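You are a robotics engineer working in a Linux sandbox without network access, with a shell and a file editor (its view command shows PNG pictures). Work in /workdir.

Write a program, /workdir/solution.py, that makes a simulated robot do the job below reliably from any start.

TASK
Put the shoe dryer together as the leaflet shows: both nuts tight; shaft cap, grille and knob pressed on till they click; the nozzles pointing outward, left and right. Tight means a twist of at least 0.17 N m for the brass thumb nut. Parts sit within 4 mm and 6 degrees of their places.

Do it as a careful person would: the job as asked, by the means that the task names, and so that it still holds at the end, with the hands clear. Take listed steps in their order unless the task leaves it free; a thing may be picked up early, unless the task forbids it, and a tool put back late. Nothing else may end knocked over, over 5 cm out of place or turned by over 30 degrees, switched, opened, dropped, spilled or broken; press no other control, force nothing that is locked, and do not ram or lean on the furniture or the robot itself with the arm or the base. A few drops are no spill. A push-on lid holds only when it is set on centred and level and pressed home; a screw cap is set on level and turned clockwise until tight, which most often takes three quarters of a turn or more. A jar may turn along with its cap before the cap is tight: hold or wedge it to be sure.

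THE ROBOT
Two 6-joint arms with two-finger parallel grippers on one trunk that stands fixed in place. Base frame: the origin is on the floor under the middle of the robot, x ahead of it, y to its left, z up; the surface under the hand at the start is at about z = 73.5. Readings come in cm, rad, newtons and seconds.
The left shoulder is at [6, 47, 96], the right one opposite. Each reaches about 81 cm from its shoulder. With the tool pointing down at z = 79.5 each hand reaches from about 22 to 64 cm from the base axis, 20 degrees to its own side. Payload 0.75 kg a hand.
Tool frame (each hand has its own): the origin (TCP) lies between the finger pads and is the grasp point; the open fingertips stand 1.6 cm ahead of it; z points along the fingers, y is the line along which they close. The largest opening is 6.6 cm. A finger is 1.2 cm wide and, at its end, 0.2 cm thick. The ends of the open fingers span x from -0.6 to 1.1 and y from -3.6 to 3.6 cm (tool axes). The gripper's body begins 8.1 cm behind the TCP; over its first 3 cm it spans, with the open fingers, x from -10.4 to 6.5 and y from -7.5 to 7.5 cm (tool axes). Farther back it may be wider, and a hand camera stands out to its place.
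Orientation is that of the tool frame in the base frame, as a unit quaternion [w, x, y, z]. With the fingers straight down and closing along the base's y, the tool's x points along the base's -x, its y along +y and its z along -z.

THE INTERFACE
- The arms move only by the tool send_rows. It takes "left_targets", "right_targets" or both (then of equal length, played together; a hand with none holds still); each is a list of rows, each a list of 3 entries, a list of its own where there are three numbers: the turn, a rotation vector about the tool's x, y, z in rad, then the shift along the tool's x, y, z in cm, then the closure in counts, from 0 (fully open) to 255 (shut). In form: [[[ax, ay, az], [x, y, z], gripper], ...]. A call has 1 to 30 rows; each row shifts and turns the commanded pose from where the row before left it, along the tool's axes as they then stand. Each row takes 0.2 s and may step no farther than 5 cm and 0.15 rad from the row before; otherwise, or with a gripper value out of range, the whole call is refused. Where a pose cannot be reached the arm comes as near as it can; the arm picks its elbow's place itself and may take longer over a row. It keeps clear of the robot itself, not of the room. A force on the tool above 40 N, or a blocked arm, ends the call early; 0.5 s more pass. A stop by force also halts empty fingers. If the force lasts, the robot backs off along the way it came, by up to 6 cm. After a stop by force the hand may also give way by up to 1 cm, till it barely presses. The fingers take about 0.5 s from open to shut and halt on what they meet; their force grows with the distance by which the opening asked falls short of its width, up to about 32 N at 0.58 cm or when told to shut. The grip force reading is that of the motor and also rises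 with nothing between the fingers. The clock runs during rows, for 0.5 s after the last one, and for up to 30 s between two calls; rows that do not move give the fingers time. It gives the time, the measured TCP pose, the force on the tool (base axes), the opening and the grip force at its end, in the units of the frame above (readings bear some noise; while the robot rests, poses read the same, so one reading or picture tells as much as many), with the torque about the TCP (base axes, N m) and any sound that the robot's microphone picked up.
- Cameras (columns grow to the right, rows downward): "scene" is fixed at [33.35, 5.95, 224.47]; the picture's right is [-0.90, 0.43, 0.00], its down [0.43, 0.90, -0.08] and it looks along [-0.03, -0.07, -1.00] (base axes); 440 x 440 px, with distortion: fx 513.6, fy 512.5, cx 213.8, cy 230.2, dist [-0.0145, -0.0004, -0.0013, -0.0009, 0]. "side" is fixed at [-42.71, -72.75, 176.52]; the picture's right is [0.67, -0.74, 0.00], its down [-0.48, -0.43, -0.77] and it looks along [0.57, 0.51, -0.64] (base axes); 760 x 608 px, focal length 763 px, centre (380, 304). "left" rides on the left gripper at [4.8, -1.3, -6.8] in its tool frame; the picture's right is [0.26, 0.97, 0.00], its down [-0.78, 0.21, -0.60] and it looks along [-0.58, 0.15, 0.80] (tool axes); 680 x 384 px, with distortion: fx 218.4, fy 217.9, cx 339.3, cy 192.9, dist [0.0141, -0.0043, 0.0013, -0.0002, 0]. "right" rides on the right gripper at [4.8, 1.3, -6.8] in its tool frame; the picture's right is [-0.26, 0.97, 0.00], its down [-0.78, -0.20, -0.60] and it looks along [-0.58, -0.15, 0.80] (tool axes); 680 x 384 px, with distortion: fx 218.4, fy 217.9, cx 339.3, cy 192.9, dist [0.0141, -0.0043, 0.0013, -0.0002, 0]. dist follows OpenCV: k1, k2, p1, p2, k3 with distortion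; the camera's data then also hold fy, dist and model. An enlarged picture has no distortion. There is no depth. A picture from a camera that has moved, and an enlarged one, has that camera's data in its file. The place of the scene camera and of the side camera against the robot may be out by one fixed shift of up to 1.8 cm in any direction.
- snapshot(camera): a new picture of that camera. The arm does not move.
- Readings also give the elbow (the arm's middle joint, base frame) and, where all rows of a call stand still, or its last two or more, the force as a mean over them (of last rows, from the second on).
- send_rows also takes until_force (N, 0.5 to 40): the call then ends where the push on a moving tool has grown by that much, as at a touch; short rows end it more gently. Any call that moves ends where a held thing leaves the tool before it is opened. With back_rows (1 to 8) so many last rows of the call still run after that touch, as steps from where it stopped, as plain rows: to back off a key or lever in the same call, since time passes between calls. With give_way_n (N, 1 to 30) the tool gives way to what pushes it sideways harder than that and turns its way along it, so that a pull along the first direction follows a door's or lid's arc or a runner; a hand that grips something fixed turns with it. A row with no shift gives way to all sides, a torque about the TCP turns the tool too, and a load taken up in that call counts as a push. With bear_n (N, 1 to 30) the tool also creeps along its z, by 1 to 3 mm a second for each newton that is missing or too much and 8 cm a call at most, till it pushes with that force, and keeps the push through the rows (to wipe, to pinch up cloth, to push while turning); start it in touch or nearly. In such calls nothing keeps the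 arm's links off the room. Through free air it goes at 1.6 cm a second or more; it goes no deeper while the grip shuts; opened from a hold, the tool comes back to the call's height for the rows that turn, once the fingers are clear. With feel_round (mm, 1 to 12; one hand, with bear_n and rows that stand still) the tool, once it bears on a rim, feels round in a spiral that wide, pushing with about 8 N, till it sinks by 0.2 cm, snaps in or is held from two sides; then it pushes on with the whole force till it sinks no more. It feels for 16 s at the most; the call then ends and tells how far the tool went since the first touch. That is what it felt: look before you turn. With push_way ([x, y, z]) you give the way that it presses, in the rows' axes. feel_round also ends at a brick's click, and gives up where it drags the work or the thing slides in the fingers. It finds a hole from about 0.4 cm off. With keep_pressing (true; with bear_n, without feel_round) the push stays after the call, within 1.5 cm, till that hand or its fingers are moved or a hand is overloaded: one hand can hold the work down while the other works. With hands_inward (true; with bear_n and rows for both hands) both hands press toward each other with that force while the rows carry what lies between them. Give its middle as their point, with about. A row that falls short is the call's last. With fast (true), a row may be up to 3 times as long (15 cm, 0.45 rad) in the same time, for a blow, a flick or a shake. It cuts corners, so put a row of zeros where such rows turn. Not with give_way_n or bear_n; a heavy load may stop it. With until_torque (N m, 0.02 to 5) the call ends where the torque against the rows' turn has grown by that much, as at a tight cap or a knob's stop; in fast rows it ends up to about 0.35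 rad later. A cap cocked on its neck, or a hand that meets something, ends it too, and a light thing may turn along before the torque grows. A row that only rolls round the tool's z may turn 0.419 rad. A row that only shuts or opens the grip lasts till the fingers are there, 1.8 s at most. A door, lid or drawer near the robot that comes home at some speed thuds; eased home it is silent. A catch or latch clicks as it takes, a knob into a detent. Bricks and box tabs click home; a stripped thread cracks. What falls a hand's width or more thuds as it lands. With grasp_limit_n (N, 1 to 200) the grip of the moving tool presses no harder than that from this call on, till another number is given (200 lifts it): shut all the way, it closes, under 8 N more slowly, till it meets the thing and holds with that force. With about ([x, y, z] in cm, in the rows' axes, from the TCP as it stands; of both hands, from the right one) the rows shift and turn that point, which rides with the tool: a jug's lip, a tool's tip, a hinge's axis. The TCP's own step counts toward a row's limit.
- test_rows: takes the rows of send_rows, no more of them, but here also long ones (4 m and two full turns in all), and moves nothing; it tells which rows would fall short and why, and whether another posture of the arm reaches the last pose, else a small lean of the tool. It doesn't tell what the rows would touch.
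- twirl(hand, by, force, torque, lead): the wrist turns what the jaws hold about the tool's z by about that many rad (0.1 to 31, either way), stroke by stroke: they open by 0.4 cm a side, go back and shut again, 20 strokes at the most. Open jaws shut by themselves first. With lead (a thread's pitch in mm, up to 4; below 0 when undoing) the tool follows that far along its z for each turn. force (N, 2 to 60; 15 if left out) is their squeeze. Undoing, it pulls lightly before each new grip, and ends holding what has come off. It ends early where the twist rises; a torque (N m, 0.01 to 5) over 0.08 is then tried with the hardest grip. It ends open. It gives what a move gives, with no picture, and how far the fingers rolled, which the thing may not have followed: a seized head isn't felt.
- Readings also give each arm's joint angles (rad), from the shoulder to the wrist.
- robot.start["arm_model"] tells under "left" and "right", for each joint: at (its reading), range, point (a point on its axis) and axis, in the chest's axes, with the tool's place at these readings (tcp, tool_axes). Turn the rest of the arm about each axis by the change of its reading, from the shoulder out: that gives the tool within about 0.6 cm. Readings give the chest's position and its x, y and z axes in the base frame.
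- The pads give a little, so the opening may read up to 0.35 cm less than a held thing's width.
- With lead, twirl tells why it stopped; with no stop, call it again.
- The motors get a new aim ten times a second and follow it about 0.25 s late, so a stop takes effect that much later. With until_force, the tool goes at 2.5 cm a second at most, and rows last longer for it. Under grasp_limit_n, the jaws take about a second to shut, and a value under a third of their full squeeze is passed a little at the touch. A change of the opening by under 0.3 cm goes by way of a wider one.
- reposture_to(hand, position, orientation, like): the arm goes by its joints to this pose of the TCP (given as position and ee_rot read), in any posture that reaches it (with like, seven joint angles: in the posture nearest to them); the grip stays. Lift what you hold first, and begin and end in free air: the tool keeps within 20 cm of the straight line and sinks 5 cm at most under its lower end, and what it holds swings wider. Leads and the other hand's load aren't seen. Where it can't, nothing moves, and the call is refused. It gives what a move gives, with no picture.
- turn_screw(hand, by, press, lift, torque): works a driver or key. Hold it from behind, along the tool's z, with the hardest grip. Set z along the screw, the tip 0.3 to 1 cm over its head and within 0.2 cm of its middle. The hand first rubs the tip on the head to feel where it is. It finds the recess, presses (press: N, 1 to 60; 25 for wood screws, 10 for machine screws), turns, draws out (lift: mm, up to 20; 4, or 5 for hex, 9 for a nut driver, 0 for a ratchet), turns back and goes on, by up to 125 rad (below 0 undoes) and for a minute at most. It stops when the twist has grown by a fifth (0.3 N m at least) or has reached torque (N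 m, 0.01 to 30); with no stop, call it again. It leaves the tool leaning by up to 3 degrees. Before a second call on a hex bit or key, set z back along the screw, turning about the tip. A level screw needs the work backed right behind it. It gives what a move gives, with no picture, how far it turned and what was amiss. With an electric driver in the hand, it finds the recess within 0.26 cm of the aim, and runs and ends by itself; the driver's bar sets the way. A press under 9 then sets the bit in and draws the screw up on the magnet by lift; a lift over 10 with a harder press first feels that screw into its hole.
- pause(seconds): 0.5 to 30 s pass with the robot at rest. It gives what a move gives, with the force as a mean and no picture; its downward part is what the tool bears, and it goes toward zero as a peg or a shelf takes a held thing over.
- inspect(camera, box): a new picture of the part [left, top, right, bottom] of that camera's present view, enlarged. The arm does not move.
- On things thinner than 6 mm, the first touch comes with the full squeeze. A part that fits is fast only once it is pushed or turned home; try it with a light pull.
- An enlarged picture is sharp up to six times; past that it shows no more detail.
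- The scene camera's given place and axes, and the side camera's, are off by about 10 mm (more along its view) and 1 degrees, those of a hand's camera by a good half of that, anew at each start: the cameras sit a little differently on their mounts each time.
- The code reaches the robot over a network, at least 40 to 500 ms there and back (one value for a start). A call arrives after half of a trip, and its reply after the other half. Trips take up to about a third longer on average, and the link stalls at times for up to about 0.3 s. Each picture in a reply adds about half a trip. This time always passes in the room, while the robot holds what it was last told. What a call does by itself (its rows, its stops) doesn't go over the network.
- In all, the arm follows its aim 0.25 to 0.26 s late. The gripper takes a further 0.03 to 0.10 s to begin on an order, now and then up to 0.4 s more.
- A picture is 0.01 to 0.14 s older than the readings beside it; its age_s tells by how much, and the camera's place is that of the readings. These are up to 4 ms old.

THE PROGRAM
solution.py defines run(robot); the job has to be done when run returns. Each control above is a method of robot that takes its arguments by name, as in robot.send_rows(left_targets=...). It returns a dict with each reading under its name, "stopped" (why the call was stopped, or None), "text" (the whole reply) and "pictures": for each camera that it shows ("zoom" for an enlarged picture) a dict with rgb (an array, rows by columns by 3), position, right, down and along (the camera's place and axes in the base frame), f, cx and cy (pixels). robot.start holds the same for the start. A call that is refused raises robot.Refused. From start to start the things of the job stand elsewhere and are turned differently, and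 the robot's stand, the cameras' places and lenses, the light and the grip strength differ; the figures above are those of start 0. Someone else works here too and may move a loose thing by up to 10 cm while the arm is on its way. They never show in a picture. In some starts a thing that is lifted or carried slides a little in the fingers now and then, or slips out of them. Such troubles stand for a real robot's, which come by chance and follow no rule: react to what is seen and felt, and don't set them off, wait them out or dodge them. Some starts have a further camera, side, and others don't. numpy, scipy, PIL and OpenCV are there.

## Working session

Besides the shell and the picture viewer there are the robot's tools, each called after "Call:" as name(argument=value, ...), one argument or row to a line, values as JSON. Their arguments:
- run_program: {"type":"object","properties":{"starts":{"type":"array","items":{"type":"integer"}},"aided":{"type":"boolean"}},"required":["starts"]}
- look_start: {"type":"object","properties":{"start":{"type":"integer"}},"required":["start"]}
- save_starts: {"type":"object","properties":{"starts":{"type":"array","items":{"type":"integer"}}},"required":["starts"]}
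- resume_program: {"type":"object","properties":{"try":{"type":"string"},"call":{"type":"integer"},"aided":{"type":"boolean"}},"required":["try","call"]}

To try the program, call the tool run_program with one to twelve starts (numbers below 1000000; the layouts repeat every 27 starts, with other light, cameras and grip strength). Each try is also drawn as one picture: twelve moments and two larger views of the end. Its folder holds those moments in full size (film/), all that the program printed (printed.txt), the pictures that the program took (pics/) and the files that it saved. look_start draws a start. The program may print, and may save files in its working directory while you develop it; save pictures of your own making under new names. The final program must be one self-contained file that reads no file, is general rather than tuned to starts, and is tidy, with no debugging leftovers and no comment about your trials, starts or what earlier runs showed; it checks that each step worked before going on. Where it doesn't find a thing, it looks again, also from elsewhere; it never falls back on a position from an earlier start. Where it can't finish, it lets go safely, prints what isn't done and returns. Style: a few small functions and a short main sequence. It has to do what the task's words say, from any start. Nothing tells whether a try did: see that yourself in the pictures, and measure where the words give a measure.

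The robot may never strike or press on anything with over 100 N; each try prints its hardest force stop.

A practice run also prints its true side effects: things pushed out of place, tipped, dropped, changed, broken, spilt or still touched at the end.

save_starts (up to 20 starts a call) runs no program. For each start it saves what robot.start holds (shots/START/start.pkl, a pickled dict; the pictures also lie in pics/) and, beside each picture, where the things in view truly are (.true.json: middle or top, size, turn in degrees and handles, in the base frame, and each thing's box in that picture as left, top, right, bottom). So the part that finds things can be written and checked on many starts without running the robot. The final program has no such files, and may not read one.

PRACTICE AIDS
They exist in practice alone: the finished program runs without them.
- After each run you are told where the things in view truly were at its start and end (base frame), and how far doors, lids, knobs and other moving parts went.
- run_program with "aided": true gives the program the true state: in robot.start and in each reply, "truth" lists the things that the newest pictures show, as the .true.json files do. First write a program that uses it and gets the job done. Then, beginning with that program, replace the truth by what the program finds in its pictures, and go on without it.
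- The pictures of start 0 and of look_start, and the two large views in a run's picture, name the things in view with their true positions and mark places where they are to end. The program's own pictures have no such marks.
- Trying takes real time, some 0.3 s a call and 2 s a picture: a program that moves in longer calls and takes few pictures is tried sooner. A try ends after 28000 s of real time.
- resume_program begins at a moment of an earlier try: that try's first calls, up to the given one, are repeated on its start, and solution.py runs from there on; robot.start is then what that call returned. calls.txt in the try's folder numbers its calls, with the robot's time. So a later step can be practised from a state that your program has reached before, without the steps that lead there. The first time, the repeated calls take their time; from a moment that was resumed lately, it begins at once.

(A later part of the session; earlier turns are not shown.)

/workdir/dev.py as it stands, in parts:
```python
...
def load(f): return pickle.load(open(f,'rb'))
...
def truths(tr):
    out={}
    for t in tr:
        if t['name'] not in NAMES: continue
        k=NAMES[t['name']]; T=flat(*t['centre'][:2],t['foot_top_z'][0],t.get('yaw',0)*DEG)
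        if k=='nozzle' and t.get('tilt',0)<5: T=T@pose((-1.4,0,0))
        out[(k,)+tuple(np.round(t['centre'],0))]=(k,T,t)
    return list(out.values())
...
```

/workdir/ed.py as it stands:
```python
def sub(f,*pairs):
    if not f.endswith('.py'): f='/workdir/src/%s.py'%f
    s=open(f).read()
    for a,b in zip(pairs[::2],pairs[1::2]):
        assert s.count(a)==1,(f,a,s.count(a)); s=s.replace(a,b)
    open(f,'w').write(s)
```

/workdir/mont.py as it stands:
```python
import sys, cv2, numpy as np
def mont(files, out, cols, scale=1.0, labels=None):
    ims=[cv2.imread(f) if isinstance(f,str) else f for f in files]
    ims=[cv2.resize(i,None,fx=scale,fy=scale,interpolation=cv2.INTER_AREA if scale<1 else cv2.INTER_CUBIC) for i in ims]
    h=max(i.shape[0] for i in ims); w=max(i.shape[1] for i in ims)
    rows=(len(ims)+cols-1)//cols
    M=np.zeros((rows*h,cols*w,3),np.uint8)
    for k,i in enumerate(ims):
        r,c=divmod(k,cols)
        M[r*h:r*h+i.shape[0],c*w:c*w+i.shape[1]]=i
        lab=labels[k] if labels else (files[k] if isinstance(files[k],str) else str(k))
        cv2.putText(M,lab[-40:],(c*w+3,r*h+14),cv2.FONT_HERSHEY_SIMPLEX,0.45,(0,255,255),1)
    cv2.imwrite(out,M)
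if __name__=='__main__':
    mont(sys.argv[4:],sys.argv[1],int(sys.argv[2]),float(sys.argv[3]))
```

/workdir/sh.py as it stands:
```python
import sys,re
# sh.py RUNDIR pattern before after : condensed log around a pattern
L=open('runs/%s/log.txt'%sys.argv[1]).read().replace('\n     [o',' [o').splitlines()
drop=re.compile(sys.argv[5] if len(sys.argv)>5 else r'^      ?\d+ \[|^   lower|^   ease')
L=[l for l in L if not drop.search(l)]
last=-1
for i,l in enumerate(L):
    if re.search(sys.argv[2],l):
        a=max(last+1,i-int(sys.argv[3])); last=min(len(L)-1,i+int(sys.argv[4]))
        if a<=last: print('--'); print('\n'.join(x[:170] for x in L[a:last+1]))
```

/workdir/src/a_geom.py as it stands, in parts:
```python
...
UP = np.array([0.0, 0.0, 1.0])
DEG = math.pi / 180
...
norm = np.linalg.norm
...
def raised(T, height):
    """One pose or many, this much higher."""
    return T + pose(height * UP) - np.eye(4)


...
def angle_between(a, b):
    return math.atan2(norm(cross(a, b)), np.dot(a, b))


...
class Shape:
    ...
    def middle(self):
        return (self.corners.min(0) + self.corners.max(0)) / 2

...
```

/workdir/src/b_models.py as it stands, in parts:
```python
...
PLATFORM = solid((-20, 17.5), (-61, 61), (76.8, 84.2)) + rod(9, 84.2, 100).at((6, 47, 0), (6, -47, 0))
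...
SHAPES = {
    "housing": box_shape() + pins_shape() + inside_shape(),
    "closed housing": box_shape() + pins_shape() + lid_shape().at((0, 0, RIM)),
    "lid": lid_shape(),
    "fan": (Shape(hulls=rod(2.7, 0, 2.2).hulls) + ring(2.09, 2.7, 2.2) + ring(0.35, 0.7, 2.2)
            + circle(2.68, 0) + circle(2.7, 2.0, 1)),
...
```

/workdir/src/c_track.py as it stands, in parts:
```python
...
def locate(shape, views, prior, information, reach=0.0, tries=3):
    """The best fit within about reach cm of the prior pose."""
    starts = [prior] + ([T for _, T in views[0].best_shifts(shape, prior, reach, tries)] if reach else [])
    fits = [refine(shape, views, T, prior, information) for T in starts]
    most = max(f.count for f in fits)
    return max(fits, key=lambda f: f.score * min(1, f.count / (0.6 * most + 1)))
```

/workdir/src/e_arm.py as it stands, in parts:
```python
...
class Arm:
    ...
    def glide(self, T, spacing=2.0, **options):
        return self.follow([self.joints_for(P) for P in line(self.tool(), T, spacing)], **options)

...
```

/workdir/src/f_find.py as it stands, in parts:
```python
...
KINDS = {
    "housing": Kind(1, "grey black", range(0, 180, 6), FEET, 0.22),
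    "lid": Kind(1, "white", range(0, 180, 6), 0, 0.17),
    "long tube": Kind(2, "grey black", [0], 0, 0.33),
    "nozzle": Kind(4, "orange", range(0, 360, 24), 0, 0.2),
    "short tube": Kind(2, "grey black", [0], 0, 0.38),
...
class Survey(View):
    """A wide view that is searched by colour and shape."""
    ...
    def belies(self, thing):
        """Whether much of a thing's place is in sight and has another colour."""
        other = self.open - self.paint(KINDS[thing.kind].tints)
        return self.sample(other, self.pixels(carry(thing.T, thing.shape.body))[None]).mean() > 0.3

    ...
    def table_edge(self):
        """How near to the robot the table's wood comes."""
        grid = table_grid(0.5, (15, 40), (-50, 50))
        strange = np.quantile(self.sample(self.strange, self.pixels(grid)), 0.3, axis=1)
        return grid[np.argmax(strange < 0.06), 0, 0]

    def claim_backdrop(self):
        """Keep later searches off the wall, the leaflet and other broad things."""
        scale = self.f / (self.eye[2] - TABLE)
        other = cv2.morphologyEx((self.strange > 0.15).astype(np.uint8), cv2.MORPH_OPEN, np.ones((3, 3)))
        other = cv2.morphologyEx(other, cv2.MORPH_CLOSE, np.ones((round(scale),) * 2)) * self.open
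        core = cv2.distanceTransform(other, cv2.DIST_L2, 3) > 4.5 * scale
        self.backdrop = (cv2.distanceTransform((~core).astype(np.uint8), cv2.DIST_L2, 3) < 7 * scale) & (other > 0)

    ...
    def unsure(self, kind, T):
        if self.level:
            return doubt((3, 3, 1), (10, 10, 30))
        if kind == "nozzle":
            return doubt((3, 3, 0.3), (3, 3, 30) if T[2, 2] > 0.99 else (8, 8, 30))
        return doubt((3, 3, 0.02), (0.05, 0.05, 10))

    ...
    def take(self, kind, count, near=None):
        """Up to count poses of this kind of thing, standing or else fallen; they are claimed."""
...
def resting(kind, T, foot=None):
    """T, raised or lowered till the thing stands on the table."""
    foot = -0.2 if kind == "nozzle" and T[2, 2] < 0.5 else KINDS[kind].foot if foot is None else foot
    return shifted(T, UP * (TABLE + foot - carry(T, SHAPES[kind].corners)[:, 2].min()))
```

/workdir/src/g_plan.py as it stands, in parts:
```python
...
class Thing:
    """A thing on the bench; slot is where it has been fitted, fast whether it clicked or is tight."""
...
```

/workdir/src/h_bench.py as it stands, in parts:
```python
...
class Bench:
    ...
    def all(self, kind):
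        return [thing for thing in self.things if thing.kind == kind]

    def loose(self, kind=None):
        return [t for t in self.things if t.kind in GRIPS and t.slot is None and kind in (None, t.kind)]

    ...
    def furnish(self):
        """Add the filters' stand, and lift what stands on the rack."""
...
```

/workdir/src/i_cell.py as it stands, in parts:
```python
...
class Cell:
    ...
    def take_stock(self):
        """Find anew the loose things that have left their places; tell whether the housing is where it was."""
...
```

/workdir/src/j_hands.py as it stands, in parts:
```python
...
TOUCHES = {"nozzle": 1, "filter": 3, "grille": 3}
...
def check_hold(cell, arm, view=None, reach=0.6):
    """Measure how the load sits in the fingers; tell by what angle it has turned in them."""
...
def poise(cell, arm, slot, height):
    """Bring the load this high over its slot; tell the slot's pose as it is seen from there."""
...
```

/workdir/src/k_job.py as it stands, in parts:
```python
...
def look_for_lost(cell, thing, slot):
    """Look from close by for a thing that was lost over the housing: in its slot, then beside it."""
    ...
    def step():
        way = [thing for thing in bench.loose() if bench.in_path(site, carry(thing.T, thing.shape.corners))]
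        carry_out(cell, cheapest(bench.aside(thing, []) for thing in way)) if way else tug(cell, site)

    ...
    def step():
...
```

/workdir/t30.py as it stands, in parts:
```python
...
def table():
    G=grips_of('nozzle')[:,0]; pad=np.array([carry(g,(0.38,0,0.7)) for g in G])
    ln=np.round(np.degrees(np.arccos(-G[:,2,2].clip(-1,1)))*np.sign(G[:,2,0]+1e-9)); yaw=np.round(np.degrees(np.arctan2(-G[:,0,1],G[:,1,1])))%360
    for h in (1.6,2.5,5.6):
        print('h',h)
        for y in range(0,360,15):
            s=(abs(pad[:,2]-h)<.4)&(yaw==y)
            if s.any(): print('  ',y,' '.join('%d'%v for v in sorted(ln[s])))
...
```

```bash
cd /workdir; python sh.py 033_start99 "MOVE filter" 0 260 "\[o[0-9]" | cut -c1-150 | sed -n 1,210p
```

```text
--
MOVE filter left True 7.7 [35.19 37.42 79.04] [ 0.11 -0.05 -0.99] [38.6  -2.57 74.3 ]
  travel right [ 24. -66. 106.] risk 1.1 31
  travel left [34.77 37.63 83.9 ] risk 0.7 19
   ease 1.48 left 0.23 [-0.5  0.2  1.4] None
   ease 0.23 left 0.14 [ 0.3  0.6 -1.4] None
  at pick [ 0.07 -0.03 -0.12]
  travel left [38.86 -2.42 84.65] risk 0.9 27
      0 [-0.05 -0.03] 0.66 [ 1.  -2.4  1.6] [-0.13  0.83  0.47] [0. 0.]
      1 [-0.03 -0.03] 0.49 [ 0.6 -2.1  1.1] [-0.    0.73  0.46] [0. 0.]
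      2 [-0.05 -0.01] 0.26 [-1.   0.1  0.6] [-0.01  0.73  0.44] [0. 0.]
      3 [-0.05 -0.01] 0.23 [-1.4 -0.8  1. ] [-0.01  0.73  0.44] [0. 0.]
      4 [-0.03 -0.01] 0.07 [-1.   0.2  2.8] [-0.13  0.72  0.55] [0. 0.]
      5 [-0.05  0.  ] -0.05 [-1.6  1.2  1.7] [-0.11  0.6   0.56] [0. 0.]
      6 [-0.11 -0.01] -0.19 [-2.   1.7  1.9] [-0.1   0.49  0.44] [0. 0.]
      7 [-0.13 -0.  ] -0.4 [-3.   0.9  1.8] [-0.09  0.38  0.43] [0. 0.]
   lower [-0.   -0.    2.34] [-3.   0.9  1.8]
   lower [ 0.06 -0.    1.88] [-2.4  0.4  1.3]
   lower [ 0.02 -0.05  1.14] [-2.7  0.9  0.6]
   lower [-0.   -0.06  0.78] [-1.6 -1.6  2. ]
   lower [ 0.03 -0.11  0.69] [-3.4 -0.1  6.2]
   lower [ 0.05 -0.21  0.66] [-9.2  7.3  8. ]
   press 6 0.57 [ 5.5 -7.6 11.7] [ 0.    1.14  1.01 -0.41  0.64 -0.07]
   press 8 0.57 [-4.   4.8  3.7] [-0.01  0.59  0.14 -0.12 -0.88 -0.18]
   press 10 0.54 [ 5.  -8.3 12.1] [-0.1   1.59  0.25 -0.31  0.62 -0.26]
   press 12 0.55 [-3.5  4.8  5.9] [-0.16  1.16 -0.11 -0.18 -0.81 -0.36]
   in 0.61 [-0.03 -0.    1.  ]
      0 [0.23 0.04] 1.46 [-4.5  7.3 -0.7] [0.43 0.34 0.08] [0. 0.]
      1 [ 0.32 -0.08] 1.33 [ 0.9 -1.   0.6] [0.76 0.48 0.08] [0. 0.]
      2 [0.09 0.  ] 0.62 [ 2.4 -4.5  8.5] [0.64 0.37 0.13] [0. 0.]
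      3 [ 0.06 -0.02] 0.59 [ 1.1 -2.5  4.7] [0.64 0.36 0.13] [0. 0.]
      4 [-0.16 -0.04] 0.34 [ 2.8 -6.8  7.7] [0.52 0.35 0.23] [-0.04  0.  ]
      0 [0.16 0.05] 1.13 [-4.1  6.3  0.3] [0.08 0.14 0.07] [-0.04  0.  ]
      1 [0.14 0.03] 1.16 [-0.5  0.6  1.5] [ 0.23 -0.19  0.2 ] [-0.04  0.  ]
      2 [-0.1  -0.06] 0.61 [ 1.7 -3.2  6.4] [ 0.35 -0.29  0.25] [-0.04  0.  ]
      3 [-0.13 -0.07] 0.57 [ 1.9 -3.6  6.1] [ 0.36 -0.41  0.14] [-0.04  0.  ]
      4 [-0.13 -0.07] 0.57 [-2.   1.4  4.7] [ 0.36 -0.41  0.14] [-0.04  0.  ]
      5 [-0.11 -0.07] 0.56 [ 0.8 -3.7  7.3] [ 0.35 -0.29  0.13] [-0.04  0.  ]
      6 [-0.21 -0.09] 0.41 [ 1.1 -4.6  8.2] [ 0.38 -0.63  0.25] [0.   0.04]
      7 [-0.34 -0.09] 0.23 [ 0.7 -7.5  6.8] [ 0.4  -0.74  0.46] [0.   0.04]
   lower [-0.   -0.    2.94] [ 0.7 -7.5  6.8]
   press 6 3.12 [-3.8  4.6  0.8] [ 0.17 -0.11  1.11  0.24 -1.21 -0.04]
   press 8 2.74 [ 2.8 -5.6  5.4] [ 0.21  0.78  0.82  0.46  0.34 -0.32]
   press 10 2.71 [-6.   6.4  3.6] [ 0.16 -0.12  2.85  0.44 -1.9  -0.05]
   press 12 1.76 [  5.2 -11.7   6.3] [ 0.36  1.32  0.91  0.36  0.74 -0.03]
   in 2.44 [ 0.33 -0.02  0.95]
      0 [0.09 0.23] 0.81 [ 3.1 -5.9 -1.4] [-1.51 -0.24  0.45] [0.   0.04]
      1 [-0.03  0.12] 0.88 [ 0.2 -1.3 -0.8] [-1.33  0.03  0.56] [0.   0.04]
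      2 [ 0.05 -0.19] 0.88 [ 2.4 -5.3 -1.6] [-0.56  0.33  0.63] [0.   0.04]
      3 [-0.03 -0.06] 0.51 [ 3.2 -5.9  0.5] [-0.45  0.35  0.61] [0.   0.04]
      4 [-0.02 -0.06] 0.51 [ 3.4 -5.9  0.3] [-0.33  0.36  0.51] [0.   0.04]
      5 [0.06 0.04] 0.44 [ 4.1 -6.2  0.8] [-0.22  0.51  0.49] [0.   0.04]
      6 [0.06 0.04] 0.44 [ 0.9 -2.9 -1. ] [-0.22  0.51  0.49] [0.   0.04]
      7 [0.06 0.03] 0.45 [ 1.1 -3.5 -1.3] [-0.22  0.51  0.49] [0.   0.04]
      8 [ 0.09 -0.  ] 0.42 [ 2.9 -4.7  0.7] [0.02 0.52 0.4 ] [0.   0.04]
      9 [ 0.13 -0.04] 0.38 [ 4.4 -5.2  2.1] [0.11 0.76 0.39] [0.   0.04]
      10 [ 0.16 -0.02] 0.34 [ 3.8 -5.4  3. ] [0.32 0.69 0.64] [0.   0.04]
      11 [0.2  0.02] 0.32 [ 4.7 -5.1  3. ] [0.44 0.7  0.65] [0.   0.04]
      12 [0.18 0.11] 0.33 [ 6.6 -5.8  2.8] [0.68 0.83 0.43] [0.   0.04]
      13 [-0.17  0.12] 0.15 [ 3.1 -4.1  1.2] [0.33 0.47 0.63] [0.   0.04]
      14 [-0.17  0.13] 0.16 [-0.1  1.3 -0.8] [0.33 0.47 0.63] [0.   0.04]
      15 [-0.22  0.14] 0.32 [-1.7  4.8 -0.7] [0.23 0.45 0.51] [0.   0.04]
      16 [-0.18  0.11] 0.48 [-2.9  7.  -1.4] [0.11 0.44 0.63] [0.   0.04]
      17 [ 0.02 -0.23] 0.87 [-2.8  5.1  1. ] [0.68 0.7  0.59] [0.   0.04]
      18 [ 0.06 -0.37] 0.9 [ 0.3 -0.7  0.9] [0.89 0.73 0.74] [0.   0.04]
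      19 [ 0.14 -0.07] 0.42 [ 2.3 -3.6  2.6] [0.89 0.75 0.7 ] [0.   0.04]
      20 [0.18 0.09] 0.29 [-0.1  0.1 -0.9] [0.8  0.73 0.44] [0.   0.04]
      21 [0.01 0.12] 0.24 [0.6 0.2 1.2] [0.61 0.37 0.44] [0.   0.04]
      22 [-0.03  0.13] 0.24 [ 0.3  0.7 -0.6] [0.61 0.37 0.44] [0.   0.04]
      23 [-0.03  0.13] 0.23 [-1.1  2.8  0.5] [0.61 0.37 0.44] [0.   0.04]
      24 [-0.07  0.15] 0.05 [-2.6  5.1  1.1] [0.5  0.23 0.44] [0.   0.04]
      25 [-0.    0.07] 0.01 [-4.   8.8  2.1] [0.47 0.35 0.55] [0.   0.04]
      26 [0.02 0.07] -0.01 [-2.8  7.   3.8] [0.47 0.35 0.55] [0.   0.04]
      27 [0.12 0.07] -0.12 [-3.3  8.6  3. ] [0.47 0.48 0.53] [0.12 0.04]
      28 [0.13 0.08] -0.14 [-1.8  7.6  3.6] [0.34 0.47 0.63] [0.12 0.04]
      29 [0.17 0.07] -0.17 [-3.5  9.2  3.2] [0.34 0.47 0.63] [0.12 0.04]
      30 [0.18 0.07] -0.19 [-1.4  5.9  1.7] [0.34 0.47 0.63] [0.12 0.04]
      31 [0.19 0.07] -0.2 [-1.9  8.   3.7] [0.34 0.47 0.63] [0.12 0.04]
      32 [0.2  0.07] -0.21 [-1.2  4.3  2.9] [0.34 0.47 0.63] [0.12 0.  ]
      33 [0.22 0.06] -0.23 [-2.5  6.8  4.9] [0.34 0.47 0.63] [0.12 0.  ]
      34 [0.24 0.06] -0.24 [-0.9  6.3  4.3] [0.33 0.59 0.62] [ 0.04 -0.04]
      0 [ 0.53 -0.26] 1.94 [ 1.2 -0.8  8.4] [0.86 1.43 0.35] [ 0.04 -0.04]
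      1 [ 0.63 -0.19] 1.83 [ 4.6 -1.2 10.1] [0.97 1.81 0.22] [ 0.04 -0.04]
      2 [ 0.74 -0.06] 1.63 [ 8.6 -3.4 12.4] [ 1.43  2.07 -0.42] [ 0.04 -0.04]
      3 [0.77 0.01] 1.6 [10.1 -0.9 12.4] [ 1.32  2.06 -0.45] [ 0.04 -0.04]
      4 [0.72 0.12] 1.61 [13.9 -3.3 12.7] [ 1.15  1.92 -0.71] [ 0.04 -0.04]
      5 [0.54 0.29] 1.61 [12.3  1.6 11.2] [ 0.79  1.24 -1.45] [ 0.04 -0.04]
      6 [0.29 0.23] 1.35 [11.3  1.1 13.3] [ 0.37  0.91 -0.48] [ 0.04 -0.04]
      7 [0.28 0.23] 1.33 [12.4  3.7 12.8] [ 0.37  0.91 -0.48] [ 0.04 -0.04]
      8 [0.31 0.21] 1.25 [11.2  6.9 14.5] [ 0.28  0.9  -0.61] [ 0.04 -0.04]
      9 [0.29 0.2 ] 1.26 [11.3  6.4 14.6] [ 0.16  0.99 -0.64] [ 0.04 -0.04]
      10 [0.29 0.16] 1.25 [12.1  8.9 14.6] [-0.19  0.82 -0.57] [ 0.04 -0.04]
      11 [0.26 0.13] 1.26 [12.4  8.9 14.5] [-0.29  0.7  -0.58] [ 0.04 -0.04]
      12 [0.24 0.07] 1.24 [13.4  8.8 14.8] [-0.4   0.68 -0.6 ] [ 0.04 -0.04]
      13 [0.22 0.06] 1.24 [14.5  7.7 14.1] [-0.41  0.68 -0.6 ] [ 0.04 -0.04]
      14 [0.21 0.05] 1.24 [14.7  8.9 15.8] [-0.42  0.79 -0.61] [ 0.04 -0.04]
      15 [0.19 0.05] 1.23 [13.8 10.3 15.7] [-0.51  0.77 -0.74] [ 0.04 -0.04]
      16 [0.19 0.05] 1.23 [13.3  9.7 15.2] [-0.48  0.77 -0.85] [ 0.04 -0.04]
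      17 [0.17 0.04] 1.22 [14.9  9.1 15.8] [-0.56  0.64 -0.97] [ 0.04 -0.04]
      18 [0.15 0.06] 1.22 [14.3 11.5 16.1] [-0.56  0.64 -0.97] [ 0.04 -0.04]
      19 [0.15 0.05] 1.22 [15.8  8.2 17.2] [-0.55  0.75 -1.09] [ 0.04 -0.04]
      20 [0.14 0.04] 1.21 [15.2 10.1 15.9] [-0.55  0.75 -1.09] [ 0.04 -0.04]
      21 [0.1  0.05] 1.24 [14.2 11.5 14.2] [-0.55  0.75 -1.09] [ 0.04 -0.04]
      22 [0.08 0.  ] 1.23 [14.4 11.3 15.5] [-1.04  0.63 -0.37] [ 0.04 -0.04]
      23 [ 0.07 -0.01] 1.22 [14.5 10.9 16.4] [-1.04  0.63 -0.37] [ 0.04 -0.04]
      24 [ 0.07 -0.04] 1.18 [14.5 11.  15.7] [-1.04  0.63 -0.37] [ 0.04 -0.04]
      25 [ 0.02 -0.06] 1.11 [16.1  6.8 16.6] [-0.92  0.51 -0.33] [ 0.04 -0.04]
      26 [-0.   -0.06] 1.09 [14.7  9.2 18.1] [-0.91  0.4  -0.33] [ 0.04 -0.04]
      27 [-0.13 -0.04] 0.93 [14.9  5.3 17.7] [-0.54  0.43 -0.5 ] [ 0.04 -0.04]
      28 [-0.16 -0.05] 0.9 [15.3  9.3 16.8] [-0.55  0.32 -0.38] [ 0.04 -0.04]
      29 [-0.17 -0.05] 0.9 [13.1 11.8 15.1] [-0.55  0.32 -0.38] [ 0.04 -0.04]
      30 [-0.18 -0.06] 0.9 [12.5 12.2 14. ] [-0.58  0.33 -0.27] [ 0.04 -0.04]
      31 [-0.16 -0.09] 0.9 [12.1 12.9 14.6] [-0.73  0.32 -0.07] [ 0.04 -0.04]
      32 [-0.16 -0.11] 0.89 [10.5 14.3 16.8] [-0.77  0.44  0.04] [ 0.04 -0.04]
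      33 [-0.16 -0.13] 0.89 [10.3 14.9 17.7] [-0.78  0.34  0.16] [ 0.04 -0.04]
      34 [-0.17 -0.15] 0.89 [10.5 15.9 17. ] [-0.83  0.1   0.52] [ 0.04 -0.04]
      35 [-0.16 -0.14] 0.88 [ 9.8 13.6 16.8] [-0.94  0.09  0.49] [ 0.04 -0.04]
      36 [-0.16 -0.16] 0.88 [ 9.7 14.1 17. ] [-0.86  0.1   0.63] [ 0.04 -0.04]
      37 [-0.19 -0.19] 0.86 [ 8.  11.8 19.3] [-0.6  -0.23  0.7 ] [ 0.04 -0.04]
      38 [-0.18 -0.18] 0.85 [ 8.7  9.7 19.1] [-0.38 -0.21  0.74] [ 0.04 -0.04]
      39 [-0.19 -0.16] 0.85 [ 7.7  8.4 19.4] [-0.37 -0.32  0.75] [ 0.04 -0.04]
      40 [-0.19 -0.15] 0.83 [ 8.3  8.6 18.1] [-0.38 -0.42  0.87] [ 0.04 -0.04]
      41 [-0.19 -0.16] 0.83 [ 7.   8.9 17.1] [-0.26 -0.55  0.9 ] [ 0.04 -0.04]
      42 [-0.19 -0.16] 0.83 [ 5.9  6.7 17.4] [-0.26 -0.77  1.03] [ 0.04 -0.04]
      43 [-0.18 -0.16] 0.83 [ 5.7  7.9 17.8] [-0.15 -0.76  1.05] [ 0.04 -0.04]
      44 [-0.18 -0.15] 0.83 [ 4.8  8.  16.9] [-0.12 -0.76  0.94] [ 0.04 -0.04]
  travel left [37.11 -2.6  81.74] risk 0.4 5
      0 [ 0.32 -0.3 ] 1.63 [ 2.  -0.1  6.1] [0.73 1.28 0.2 ] [ 0.04 -0.04]
      1 [ 0.5  -0.24] 1.47 [ 4.3 -2.2 10.8] [ 0.94  2.03 -0.05] [ 0.04 -0.04]
      2 [ 0.55 -0.16] 1.35 [ 7.7 -6.9 10.8] [1.29 1.81 0.03] [ 0.04 -0.04]
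      3 [ 0.55 -0.06] 1.33 [ 9.6 -6.3  9.3] [ 1.1   1.79 -0.13] [ 0.04 -0.04]
      4 [0.51 0.04] 1.32 [10.7 -5.5 10.8] [ 1.22  1.19 -0.42] [ 0.04 -0.04]
      5 [0.21 0.16] 1.13 [ 8.7 -3.   9.1] [ 0.9   0.94 -0.49] [ 0.04 -0.04]
      6 [0.19 0.22] 1.14 [7.8 1.2 8.9] [ 0.7   0.89 -0.64] [ 0.04 -0.04]
      7 [0.19 0.17] 1.12 [ 7.1  4.6 10.9] [ 0.42  0.87 -0.46] [ 0.04 -0.04]
      8 [0.2  0.15] 1.12 [ 6.7  6.2 13. ] [ 0.09  0.83 -0.53] [ 0.04 -0.04]
      9 [0.19 0.13] 1.12 [ 6.1  6.5 13.8] [ 0.01  0.81 -0.66] [ 0.04 -0.04]
      10 [0.2 0.1] 1.14 [ 6.   8.4 13.3] [-0.1   0.8  -0.68] [ 0.04 -0.04]
      11 [0.19 0.06] 1.14 [ 7.6  8.7 13.7] [-0.25  0.69 -0.47] [ 0.04 -0.04]
      12 [0.19 0.02] 1.14 [ 6.1  9.2 13.9] [-0.34  0.67 -0.6 ] [ 0.04 -0.04]
      13 [0.18 0.  ] 1.14 [ 7.8  7.8 13.4] [-0.34  0.67 -0.6 ] [ 0.04 -0.04]
      14 [0.18 0.  ] 1.14 [ 8.7  7.1 14.9] [-0.34  0.64 -0.59] [ 0.04 -0.04]
      15 [0.17 0.  ] 1.15 [10.2  6.3 14.9] [-0.34  0.67 -0.6 ] [ 0.04 -0.04]
      16 [0.17 0.02] 1.15 [10.   7.4 13.1] [-0.33  0.77 -0.72] [ 0.04 -0.04]
      17 [0.16 0.02] 1.15 [11.9  4.9 13.3] [-0.29  0.65 -0.82] [ 0.04 -0.04]
      18 [0.15 0.02] 1.15 [11.6  6.6 13.6] [-0.29  0.65 -0.82] [ 0.04 -0.04]
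      19 [0.14 0.02] 1.15 [12.6  7.3 13.7] [-0.27  0.65 -0.93] [ 0.04 -0.04]
      20 [0.14 0.01] 1.16 [10.8  6.8 13.5] [-0.18  0.67 -0.8 ] [ 0.04 -0.04]
      21 [0.13 0.02] 1.18 [12.4  5.7 13.4] [-0.29  0.65 -0.82] [ 0.04 -0.04]
      22 [0.12 0.02] 1.18 [12.2  6.6 13.1] [-0.29  0.65 -0.82] [ 0.04 -0.04]
      23 [0.11 0.02] 1.18 [12.4  8.1 12.6] [-0.29  0.65 -0.82] [ 0.04 -0.04]
      24 [0.09 0.01] 1.18 [12.1  7.1 11.6] [-0.43  0.65 -0.73] [ 0.04 -0.04]
      25 [ 0.07 -0.  ] 1.19 [11.3  7.9 12.5] [-0.45  0.65 -0.62] [ 0.04 -0.04]
      26 [ 0.07 -0.01] 1.18 [11.1  8.8 13.1] [-0.45  0.65 -0.62] [ 0.04 -0.04]
      27 [ 0.06 -0.04] 1.15 [11.5  9.6 14. ] [-0.48  0.66 -0.51] [ 0.04 -0.04]
      28 [ 0.04 -0.05] 1.15 [11.8  9.  14.7] [-0.48  0.66 -0.51] [ 0.04 -0.04]
      29 [ 0.03 -0.05] 1.15 [11.7  9.6 15.1] [-0.48  0.66 -0.51] [ 0.04 -0.04]
      30 [ 0.02 -0.05] 1.15 [12.1  7.8 12.9] [-0.48  0.66 -0.51] [ 0.04 -0.04]
      31 [ 0.02 -0.04] 1.14 [11.4  8.5 14. ] [-0.57  0.64 -0.64] [ 0.04 -0.04]
      32 [ 0.01 -0.04] 1.14 [13.   6.3 15. ] [-0.57  0.64 -0.64] [ 0.04 -0.04]
      33 [ 0.01 -0.04] 1.14 [13.4  5.8 16.4] [-0.57  0.64 -0.64] [ 0.04 -0.04]
      34 [ 0.   -0.04] 1.14 [13.4  7.6 14.2] [-0.57  0.64 -0.65] [ 0.04 -0.04]
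      35 [ 0.01 -0.04] 1.15 [11.6  8.8 12.6] [-0.63  0.76 -0.43] [ 0.04 -0.04]
      36 [ 0.02 -0.04] 1.16 [11.5  9.  13.7] [-0.63  0.76 -0.43] [ 0.04 -0.04]
      37 [ 0.02 -0.04] 1.16 [11.1  8.4 13.9] [-0.63  0.76 -0.43] [ 0.04 -0.04]
      38 [ 0.02 -0.04] 1.16 [11.1  7.7 13.6] [-0.63  0.76 -0.43] [ 0.04 -0.04]
      39 [ 0.   -0.05] 1.15 [10.5  8.1 13.6] [-0.62  0.62 -0.41] [ 0.04 -0.04]
      40 [ 0.   -0.06] 1.15 [11.6  8.2 15.2] [-0.62  0.62 -0.41] [ 0.04 -0.04]
      41 [-0.   -0.06] 1.15 [12.5  8.6 14.3] [-0.91  0.5  -0.12] [ 0.04 -0.04]
      42 [-0.01 -0.07] 1.14 [11.2  9.4 15.6] [-0.83  0.27  0.15] [ 0.04 -0.04]
      43 [-0.01 -0.08] 1.15 [11.8  9.6 13.8] [-0.79  0.16  0.05] [ 0.04 -0.04]
      44 [-0.02 -0.09] 1.14 [13.1  4.7 17.1] [-0.53  0.06 -0.01] [ 0.04 -0.04]
      0 [ 0.45 -0.12] 1.65 [ 1.2 -0.1  4.5] [ 0.34  1.28 -0.18] [ 0.04 -0.04]
      1 [ 0.57 -0.11] 1.53 [ 1.9  0.3 11.6] [ 0.69  1.67 -0.37] [ 0.04 -0.04]
      2 [ 0.57 -0.1 ] 1.53 [ 4.  -3.4 11.8] [ 0.84  1.54 -0.45] [ 0.04 -0.04]
      3 [0.54 0.02] 1.52 [ 9.9 -8.1  9.6] [ 1.16  1.58 -0.87] [ 0.04 -0.04]
      4 [0.51 0.16] 1.48 [10.2 -4.8  9.2] [ 1.25  1.09 -1.06] [ 0.04 -0.04]
      5 [0.21 0.15] 1.34 [ 9.7 -2.5 10.3] [ 0.83  0.72 -0.66] [ 0.04 -0.04]
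      6 [0.2  0.18] 1.35 [ 8.2 -1.6  8.3] [ 0.72  0.71 -0.68] [ 0.04 -0.04]
      7 [0.19 0.21] 1.37 [6.4 4.7 8.2] [ 0.35  0.79 -0.64] [ 0.04 -0.04]
      8 [0.18 0.18] 1.35 [ 5.4  6.2 10.6] [ 0.24  0.78 -0.66] [ 0.04 -0.04]
      9 [0.18 0.15] 1.36 [ 5.6  7.  10. ] [ 0.12  0.88 -0.69] [ 0.04 -0.04]
      10 [0.17 0.1 ] 1.36 [ 6.6  9.6 10.9] [-0.23  0.7  -0.62] [ 0.04 -0.04]
      11 [0.17 0.07] 1.36 [ 6.2  8.5 10.2] [-0.23  0.7  -0.62] [ 0.04 -0.04]
      12 [0.17 0.05] 1.37 [ 5.3 10.6 13.4] [-0.31  0.57 -0.74] [ 0.04 -0.04]
      13 [0.17 0.04] 1.37 [ 6.7  9.6 11.3] [-0.31  0.71 -0.76] [ 0.04 -0.04]
      14 [0.16 0.03] 1.37 [ 8.3  9.7 11.6] [-0.31  0.71 -0.76] [ 0.04 -0.04]
      15 [0.16 0.03] 1.37 [ 8.7  9.8 11.4] [-0.31  0.71 -0.76] [ 0.04 -0.04]
      16 [0.15 0.03] 1.37 [ 8.8  9.3 11.6] [-0.32  0.71 -0.76] [ 0.04 -0.04]
      17 [0.15 0.03] 1.38 [ 9.7  9.3 12. ] [-0.4   0.69 -0.89] [ 0.04 -0.04]
      18 [0.14 0.02] 1.38 [10.3  8.  11.5] [-0.43  0.67 -0.77] [ 0.04 -0.04]
      19 [0.14 0.01] 1.38 [ 9.8  8.  11. ] [-0.45  0.68 -0.65] [ 0.04 -0.04]
      20 [0.14 0.01] 1.38 [ 9.  10.5 11.6] [-0.45  0.68 -0.65] [ 0.04 -0.04]
      21 [ 0.13 -0.  ] 1.38 [ 9.7 10.7 12.5] [-0.45  0.68 -0.65] [ 0.04 -0.04]
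      22 [ 0.12 -0.02] 1.38 [ 9.2 12.  12.8] [-0.45  0.67 -0.65] [ 0.04 -0.04]
      23 [ 0.11 -0.02] 1.38 [10.8  8.5 14. ] [-0.45  0.67 -0.65] [ 0.04 -0.04]
      24 [ 0.11 -0.02] 1.38 [10.2  8.9 10.8] [-0.45  0.67 -0.65] [ 0.04 -0.04]
      25 [ 0.1  -0.02] 1.39 [11.8  9.8 12.3] [-0.57  0.66 -0.67] [ 0.04 -0.04]
      26 [ 0.08 -0.02] 1.39 [13.3  6.  12. ] [-0.57  0.66 -0.67] [ 0.04 -0.04]
      27 [ 0.08 -0.02] 1.39 [12.3  9.2 12.6] [-0.57  0.66 -0.67] [ 0.04 -0.04]
      28 [ 0.07 -0.03] 1.39 [11.9  8.8 12.4] [-0.57  0.66 -0.67] [ 0.04 -0.04]
      29 [ 0.07 -0.03] 1.4 [12.7  9.1 12.8] [-0.57  0.66 -0.67] [ 0.04 -0.04]
      30 [ 0.06 -0.04] 1.4 [12.8  8.2 12.1] [-0.57  0.66 -0.67] [ 0.04 -0.04]
      31 [ 0.05 -0.04] 1.4 [12.   8.7 12.5] [-0.57  0.66 -0.67] [ 0.04 -0.04]
      32 [ 0.03 -0.04] 1.4 [11.6  9.2 13.7] [-0.68  0.65 -0.69] [ 0.04 -0.04]
      33 [ 0.03 -0.04] 1.4 [12.4  5.6 13.3] [-0.7   0.66 -0.58] [ 0.04 -0.04]
      34 [ 0.03 -0.04] 1.39 [13.2  6.2 14.1] [-0.7   0.66 -0.58] [ 0.04 -0.04]
      35 [ 0.02 -0.03] 1.4 [13.7  4.6 13.8] [-0.72  0.77 -0.59] [ 0.04 -0.04]
      36 [ 0.02 -0.03] 1.4 [11.5  7.2 13. ] [-0.72  0.77 -0.59] [ 0.04 -0.04]
      37 [ 0.02 -0.03] 1.4 [12.8  7.4 12.1] [-0.7   0.66 -0.59] [ 0.04 -0.04]
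```

```bash
cd /workdir; for d in runs/0{22,29,30,31,32,33}_start*; do echo "$d: $(grep "^Trouble\|^Stopped\|Not done\|put together\|Error" $d/log.txt | grep -v "not tight yet" | uniq -c | cut -c6-62 | sed 's/Trouble: the//' | tr '\n' ';')"; done | cut -c6-330
```

```text
022_start27:  5  pot is not where it was; 1  pot is not in the fingers; 1  housing is not where it was; 2  knob is not where it was; 1 The shoe dryer is put together.;
022_start31:  1  short tube is not where it was; 1 Trouble: no hand gets at the housing's wall; 1  filter is not to be seen in its place; 1  filter is not where it was; 5 Trouble: no filter is to be seen; 1 Stopped: no filter is to be seen; 1 Not done: filter, pot, pot, lid, nut, nut, grille, kno;
022_start35:  4  fingers do not get round the long tube; 1  nozzle does not go in; 1  nozzle did not stay where it was put; 1 The shoe dryer is put together.;
022_start46:  1  cap does not go in; 1  filter is not to be seen in its place; 1  housing is not where it was; 1  filter is not where it was; 1  filter does not sit right; 1  filter does not go in; 1  filter is not where it was; 1 Trouble: no filter is to be seen; 1 Stopped: no filter is to be seen; 1 Not done: filter, filt
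022_start47:  2  filter does not sit right; 1  filter is not to be seen in its place; 1  filter is not where it was; 1 Stopped: the parts keep being in each other's way; 1 Not done: filter, filter, pot, pot, lid, nut, nut, gri;
022_start53:  1  nut is not on its stud; 1 The shoe dryer is put together.;
029_start28:  1  pot is not where it was; 1  knob does not sit right; 6 re is no way to get at the part; 1 Trouble: GAVE UP knob; 1 Not done: knob;
029_start31:  1  fan is not where it was; 1 re is no way to get at the part; 1  nozzle does not sit right; 1 The shoe dryer is put together.;
029_start46:  1  filter does not sit right; 1  knob does not sit right; 1  nozzle is not to be seen in its place; 1  nozzle does not sit right; 1 The shoe dryer is put together.;
029_start47:  1  nozzle is not to be seen in its place; 1 The shoe dryer is put together.;
030_start29:  1  nut is not where it was; 1  nozzle does not sit right; 2  nozzle is not to be seen in its place; 1  nozzle is not where it was; 1  nozzle is not to be seen in its place; 2  fingers do not get round the nozzle; 1  nozzle is not where it was; 6 re is no way to get at the part; 1 Trouble: GAVE UP nozzle; 7 re 
030_start34:  2  filter does not sit right; 1  long tube is not to be seen in its place; 7 re is no way to get at the part; 1 Trouble: GAVE UP long tube; 7  nozzle is not to be seen in its place; 1 Trouble: GAVE UP nozzle; 1  nozzle is not where it was; 1  nozzle does not sit right; 1 AttributeError: 'NoneType' object has n
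030_start36:  1  knob has swung round in the fingers; 1  lid is not in the fingers; 1  nut is not where it was; 1  nozzle has swung round in the fingers; 1  nozzle did not stay where it was put; 1  nozzle does not sit right; 1 The shoe dryer is put together.;
030_start38:  1  cap is not to be seen in its place; 1  cap is not where it was; 5 Trouble: no cap is to be seen; 1 Trouble: GAVE UP cap; 1  filter does not sit right; 1  pot does not go in; 1  lid is not in the fingers; 6 re is no way to get at the part; 1 Trouble: GAVE UP lid; 1 Stopped: there is no way to get at the part
030_start40:  1  cap is not to be seen in its place; 6 Trouble: no cap is to be seen; 1 Trouble: GAVE UP cap; 1  pot is not where it was; 1  lid is not in the fingers; 1  grille is not where it was; 3 Trouble: no grille is to be seen; 1  grille is not where it was; 2 Trouble: no grille is to be seen; 1 Trouble: GAVE UP gril
030_start41:  1 The shoe dryer is put together.;
030_start43:  1  pot is not in the fingers; 1  long tube does not sit right; 6  fingers do not get round the nozzle; 1  nozzle has swung round in the fingers; 1 The shoe dryer is put together.;
030_start49:  1 The shoe dryer is put together.;
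030_start52:  1 The shoe dryer is put together.;
030_start55:  2  filter does not go in; 1  knob has swung round in the fingers; 1 The shoe dryer is put together.;
031_start57:  2  lid is not in the fingers; 5 Trouble: no lid is to be seen;
031_start61:  2  lid is not in the fingers;
031_start65:  2  lid is not in the fingers;
031_start67:  3  lid is not in the fingers;
031_start74: 
031_start78: 
032_start156:  1  long tube is not on its spigot; 1 The shoe dryer is put together.;
032_start158:  1 The shoe dryer is put together.;
032_start159:  1  nut has swung round in the fingers; 1  nut did not stay where it was put; 1  nozzle is not where it was; 1  nozzle has swung round in the fingers; 1  nozzle did not stay where it was put; 1 The shoe dryer is put together.;
032_start81:  1  nozzle is not where it was; 1  nozzle does not sit right; 3  nozzle is not where it was; 2  nozzle does not go in; 1 Stopped: the nozzle does not go in; 1 Not done: nozzle, nozzle, nozzle;
032_start84:  1  nut has swung round in the fingers; 1  nut did not stay where it was put; 1  fingers do not get round the short tube; 1 The shoe dryer is put together.;
032_start86:  1  grille is not where it was; 1  nozzle does not go in; 3  nozzle is not to be seen in its place; 1  long tube is not on its spigot; 3  long tube is not where it was; 1 Trouble: no long tube is to be seen; 5  long tube is not where it was; 7 re is no way to get at the part; 1 Stopped: there is no way to get a
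032_start87:  1  short tube does not sit right; 1 The shoe dryer is put together.;
032_start91:  1  nut is not in the fingers; 1  nozzle does not sit right; 3  nozzle is not where it was; 1 The shoe dryer is put together.;
032_start93:  1  pot is not where it was; 1 The shoe dryer is put together.;
032_start96:  1  filter does not sit right; 1  knob is not where it was; 1 The shoe dryer is put together.;
032_start98:  3  grille does not go in; 1  fingers do not get round the nozzle; 1 The shoe dryer is put together.;
032_start99:  1  filter does not sit right; 1  nut is not on its stud; 5  right hand's camera does not find the hou; 1 Stopped: the right hand's camera does not find the hou; 1 Not done: nut, nut, grille, knob, long tube, long tube;
033_start103: 12 re is no way to get at the part; 1 Stopped: there is no way to get at the part; 1 Not done: fan, cap, filter, filter, pot, pot, lid, nut;
033_start106:  1  lid is not where it was; 1  fingers do not get round the nut; 1 The shoe dryer is put together.;
033_start81:  1 The shoe dryer is put together.;
033_start83:  1 The shoe dryer is put together.;
033_start86:  1 The shoe dryer is put together.;
033_start88:  1 The shoe dryer is put together.;
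033_start91:  1 The shoe dryer is put together.;
033_start94:  1  lid is not where it was; 1 The shoe dryer is put together.;
033_start95:  1 The shoe dryer is put together.;
033_start97:  1  grille is not where it was; 1 The shoe dryer is put together.;
033_start98:  1  long tube has swung round in the fingers; 1 The shoe dryer is put together.;
033_start99:  3 Trouble: something keeps the nut off the table; 1  filter does not go in; 7 Trouble: something keeps the filter off the table; 1  filter has swung round in the fingers; 3 Trouble: something keeps the filter off the table; 1 Stopped: something keeps the filter off the table; 2 Trouble: something keeps the fil
```

```bash
cd /workdir; cat > e34.py <<'E'
from ed import sub
sub('j_hands',
"if peak > 0.26 or twist < peak - 0.08 or arm.q[5] > firm + 0.2 or abs(arm.width - width) > 0.08:\n            break",
"slipping = peak > 0.15 and twist < peak - 0.08 or arm.q[5] > firm + 0.2 or abs(arm.width - width) > 0.08\n        if peak > 0.26 or slipping:\n            break",
"if touches > TOUCHES.get(kind, 14) or touches and norm(arm.force[:2]) > 15:\n            break",
"jammed = (touches or push > 5) and norm(arm.force[:2]) > 15 or push > 9 and height > 0.6\n        if jammed or touches > TOUCHES.get(kind, 14):\n            break",
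"""    return -0.5 < thing.T[2, 3] - level < min(0.6 * lift, 0.45) and angle_between(thing.T[:3, 2], UP) < 5 * DEG""",
"""    upright = angle_between(thing.T[:3, 2], UP) < 5 * DEG
    return upright and -0.5 < thing.T[2, 3] - level < np.clip(0.45, 0.33 * lift, 0.6 * lift)""",
"""    calm = arm.force[2]
    arm.glide(raised(goal, 1)""","""    calm = arm.calm()
    arm.glide(raised(goal, 1)""",
"""    if thing.T[2, 3] > goal[2, 3] + 1:
        raise""","""    if thing.T[2, 3] > goal[2, 3] + 1 + arm.balks ** 2:
        arm.balks += 1
        raise""",
"poise(cell, arm, slot, lift + 0.8), arm.force[2]","poise(cell, arm, slot, lift + 0.8), arm.calm()",
"thing.T[2, 3] + top, arm.force[2])","thing.T[2, 3] + top, arm.calm())",
"    arm.snapped = False\n    check_hold(cell, arm)\n\n\ndef tool_for","    arm.snapped, arm.balks = False, 0\n    check_hold(cell, arm)\n\n\ndef tool_for",
)
sub('e_arm',
"        self.closure, self.load, self.held, self.match, self.snapped = 0, None, None, 0.0, False\n",
"        self.closure, self.load, self.held, self.match, self.balks, self.snapped = 0, None, None, 0.0, 0, False\n",
"    def tool(self, q=None):",
'''    def calm(self):
        """The upward force that is read now, as far as friction can account for it."""
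        return min(self.force[2], 3)

    def tool(self, q=None):''')
sub('h_bench',
'''"""Add the filters' stand, and lift what stands on the rack."""''',
'''"""Add the filters' stand, and lift what stands on the rack or seems sunk in the table."""''',
"        for rack, thing in itertools.product(self.all(\"rack\"), self.loose()):",
"        for thing in self.loose():\n            thing.T = max(thing.T, resting(thing.kind, thing.T, 0), key=lambda T: T[2, 3])\n        for rack, thing in itertools.product(self.all(\"rack\"), self.loose()):")
sub('f_find',
"""            share *= np.interp(angle_between(self.eye - fit.T[:3, 3], fit.T[:3, 2]), (0.05, 0.16), (0.58, 1))
""","""            short = locate(SHAPES["short tube"], [self], fit.T, self.unsure(kind, fit.T), 1.5, 1).score
            end_on = np.interp(angle_between(self.eye - fit.T[:3, 3], fit.T[:3, 2]), (0.04, 0.14), (0.47, 1))
            share *= min(end_on, np.interp(short - fit.score, (0.04, 0.12), (1, 0.5)))
""")
sub('i_cell',
'''    def take_stock(self):
        """Find anew the loose things that have left their places; tell whether the housing is where it was."""''',
'''    def take_stock(self, afresh=False):
        """Find the loose things that have left their places, or all afresh; tell whether the housing is where it was."""''',
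'''if thing.kind != "lid" and not view.belies(thing)]''','''if not (afresh or thing.kind == "lid" or view.belies(thing))]''')
sub('k_job',
"def recover(cell, lost, slot):","def recover(cell, lost, slot, afresh):",
"        look_for_lost(cell, lost.pop(), slot)\n    cell.take_stock()","        look_for_lost(cell, lost.pop(), slot)\n    cell.take_stock(afresh)",
"recover(cell, lost, slot)\n","recover(cell, lost, slot, troubles % 3 == 0)\n",
"            shaken = False\n            step()","            shaken = False\n            cell.bench.furnish()\n            step()")
E
python e34.py; cat > t53.py <<'E'
from dev import *
import io,contextlib
seen=set()
for f in sorted(glob.glob('runs/*/over0.pkl'))[::-1]:
    s=f.split('start')[1].split('/')[0]
    if s in seen or len(sys.argv)>1 and s not in sys.argv[1:]: continue
    seen.add(s); d=load(f); tr=truths(d['truth']); buf=io.StringIO(); th=[]; t0=time.time()
    if not tr: continue
    with contextlib.redirect_stdout(buf):
        V=Survey(d['pic'],d['camera'],PLATFORM.hulls); V.edge=V.table_edge()
        for kind in list(KINDS)[:5]:
            th+=[Thing(kind,T) for T in V.take(kind,KINDS[kind].count)]
            if kind=='lid': V.claim_backdrop()
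    bad=[(k,t['centre']) for k,T,t in tr if 'tube' in k and min([norm((x.middle()-t['centre'])[:2]) for x in th if x.kind==k],default=9)>1.2]
    print(s,round(time.time()-t0),bad,buf.getvalue() if bad else '',flush=True)
E
python t53.py | grep -v "\[\] $"
```

```text
97 4 [('long tube', [72.3, -7.6, 80.6]), ('long tube', [49.6, -34.8, 80.6]), ('short tube', [42.4, 0.3, 77.6]), ('short tube', [62.2, -12.4, 77.6])]   found housing 0.63 [56.04 11.49 73.7 ] 1.0
  found lid 0.53 [56.22 44.67 73.48] 1.0
  found long tube 0.68 [ 50.64 -35.62  73.5 ] 1.0
  found long tube 0.65 [73.42 -8.5  73.5 ] 1.0
  found nozzle 0.72 [ 34.24 -24.31  73.42] 1.0
  found nozzle 0.7 [ 68.18 -21.24  75.86] -0.21
  found nozzle 0.69 [ 42.2  -22.12  73.43] 1.0
  found nozzle 0.67 [ 38.47 -14.17  73.42] 1.0
  found short tube 0.64 [43.53 -0.5  73.5 ] 1.0
  found short tube 0.62 [ 63.25 -13.22  73.5 ] 1.0

91 6 [('long tube', [61.3, -0.1, 80.6]), ('short tube', [40.6, -42.7, 77.6])]   found housing 0.63 [49.61  2.79 73.7 ] 1.0
  found lid 0.6 [49.95 36.68 73.5 ] 1.0
  found long tube 0.57 [ 61.75 -18.86  73.5 ] 1.0
  found nozzle 0.72 [ 54.71 -22.65  73.46] 1.0
  found nozzle 0.71 [ 41.3  -20.49  73.44] 1.0
  found nozzle 0.7 [ 64.69 -30.11  73.47] 1.0
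  found nozzle 0.58 [ 62.13 -36.46  73.42] 1.0
  found short tube 0.62 [ 42.01 -42.53  73.5 ] 1.0
  found short tube 0.57 [ 73.66 -15.38  73.5 ] 1.0

88 4 [('short tube', [58.5, 0.4, 77.6])]   found housing 0.64 [42.83  1.53 73.7 ] 1.0
  found lid 0.57 [49.85 36.74 73.5 ] 1.0
  found long tube 0.52 [ 36.91 -23.39  73.5 ] 1.0
  found long tube 0.49 [ 27.97 -26.45  73.5 ] 1.0
  found nozzle 0.7 [ 59.08 -16.84  73.43] 1.0
  found nozzle 0.63 [ 71.7  -16.27  73.47] 1.0
  found nozzle 0.63 [ 65.47 -37.2   73.47] 1.0
  found nozzle 0.57 [ 44.01 -34.3   73.46] 1.0
  found short tube 0.57 [ 69.17 -23.93  73.5 ] 1.0

93 4 [('long tube', [71.6, -22.4, 80.6])]   found housing 0.57 [45.66  2.08 73.7 ] 1.0
  found lid 0.61 [54.3  33.97 73.51] 1.0
  found long tube 0.62 [ 70.83 -23.5   73.5 ] 1.0
  found long tube 0.59 [ 35.97 -24.89  73.5 ] 1.0
  found nozzle 0.64 [ 49.8  -25.89  73.45] 1.0
  found nozzle 0.61 [ 46.72 -19.85  73.45] 1.0
  found nozzle 0.61 [ 61.61 -44.45  73.43] 1.0
  found nozzle 0.52 [ 35.33 -38.03  73.43] 1.0
  found short tube 0.65 [ 60.76 -20.7   73.5 ] 1.0
  found short tube 0.45 [ 36.29 -32.22  73.5 ] 1.0

61 5 [('short tube', [58.5, 0.4, 77.6])]   found housing 0.64 [42.78  1.44 73.7 ] 1.0
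  found lid 0.57 [49.98 36.57 73.49] 1.0
  found long tube 0.67 [ 27.79 -26.49  73.5 ] 1.0
  found long tube 0.66 [ 36.73 -23.49  73.5 ] 1.0
  found nozzle 0.7 [ 71.46 -16.62  73.47] 1.0
  found nozzle 0.7 [ 58.87 -17.08  73.44] 1.0
  found nozzle 0.64 [ 65.14 -37.5   73.47] 1.0
  found nozzle 0.6 [ 43.78 -34.53  73.46] 1.0
  found short tube 0.62 [ 68.94 -24.25  73.5 ] 1.0

43 4 [('long tube', [72.3, -7.6, 80.6]), ('short tube', [42.4, 0.3, 77.6]), ('short tube', [62.2, -12.4, 77.6])]   found housing 0.62 [55.87 11.27 73.7 ] 1.0
  found lid 0.53 [56.15 44.41 73.49] 1.0
  found long tube 0.59 [ 50.28 -35.74  73.5 ] 1.0
  found long tube 0.56 [73.17 -8.71 73.5 ] 1.0
  found nozzle 0.65 [ 33.98 -24.37  73.45] 1.0
  found nozzle 0.64 [ 41.97 -22.27  73.43] 1.0
  found nozzle 0.64 [ 38.23 -14.26  73.44] 1.0
  found nozzle 0.59 [ 67.98 -21.48  76.01] -0.25
  found short tube 0.57 [43.32 -0.67 73.5 ] 1.0
  found short tube 0.56 [ 63.02 -13.41  73.5 ] 1.0

40 5 [('short tube', [24.8, -31.8, 77.6])]   found housing 0.65 [44.42  7.08 73.7 ] 1.0
  found lid 0.62 [47.41 40.23 73.5 ] 1.0
  found long tube 0.54 [ 52.73 -42.83  73.5 ] 1.0
  found long tube 0.52 [ 50.11 -37.5   73.5 ] 1.0
  found nozzle 0.72 [ 28.9  -12.36  73.47] 1.0
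  found nozzle 0.63 [ 32.71 -34.16  73.45] 1.0
  found nozzle 0.6 [ 59.68 -18.71  76.12] -0.23
  found nozzle 0.55 [ 36.19 -31.74  79.03] -0.92
  found short tube 0.53 [55.01  2.72 73.5 ] 1.0
  found short tube 0.52 [ 66.85 -15.08  73.5 ] 1.0

34 4 [('short tube', [68.6, -24.7, 77.6])]   found housing 0.6 [42.98  1.34 73.7 ] 1.0
  found lid 0.58 [49.63 36.67 73.5 ] 1.0
  found long tube 0.66 [ 37.36 -23.67  73.5 ] 1.0
  found long tube 0.64 [ 28.49 -26.8   73.5 ] 1.0
  found nozzle 0.73 [ 71.92 -16.23  73.46] 1.0
  found nozzle 0.7 [ 59.36 -16.91  73.46] 1.0
  found nozzle 0.64 [ 65.85 -37.11  73.43] 1.0
  found nozzle 0.59 [ 44.29 -34.67  73.45] 1.0
  found short tube 0.61 [59.04  0.97 73.5 ] 1.0
  found short tube 0.59 [ 69.57 -23.85  73.5 ] 1.0

31 8 [('long tube', [58.7, -25.6, 80.6])]   found housing 0.58 [39.09 -9.19 73.7 ] 1.0
  found lid 0.64 [47.92 17.6  73.51] 1.0
  found long tube 0.58 [ 52.52 -31.48  73.5 ] 1.0
  found nozzle 0.65 [ 56.53 -41.26  73.39] 1.0
  found nozzle 0.65 [ 35.15 -31.71  73.22] 1.0
  found nozzle 0.64 [ 35.27 -21.72  73.39] 1.0
  found nozzle 0.56 [ 38.09 -43.89  73.38] 1.0
  found short tube 0.66 [ 27.71 -32.61  73.5 ] 1.0
  found short tube 0.64 [ 67.83 -46.08  73.5 ] 1.0
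```

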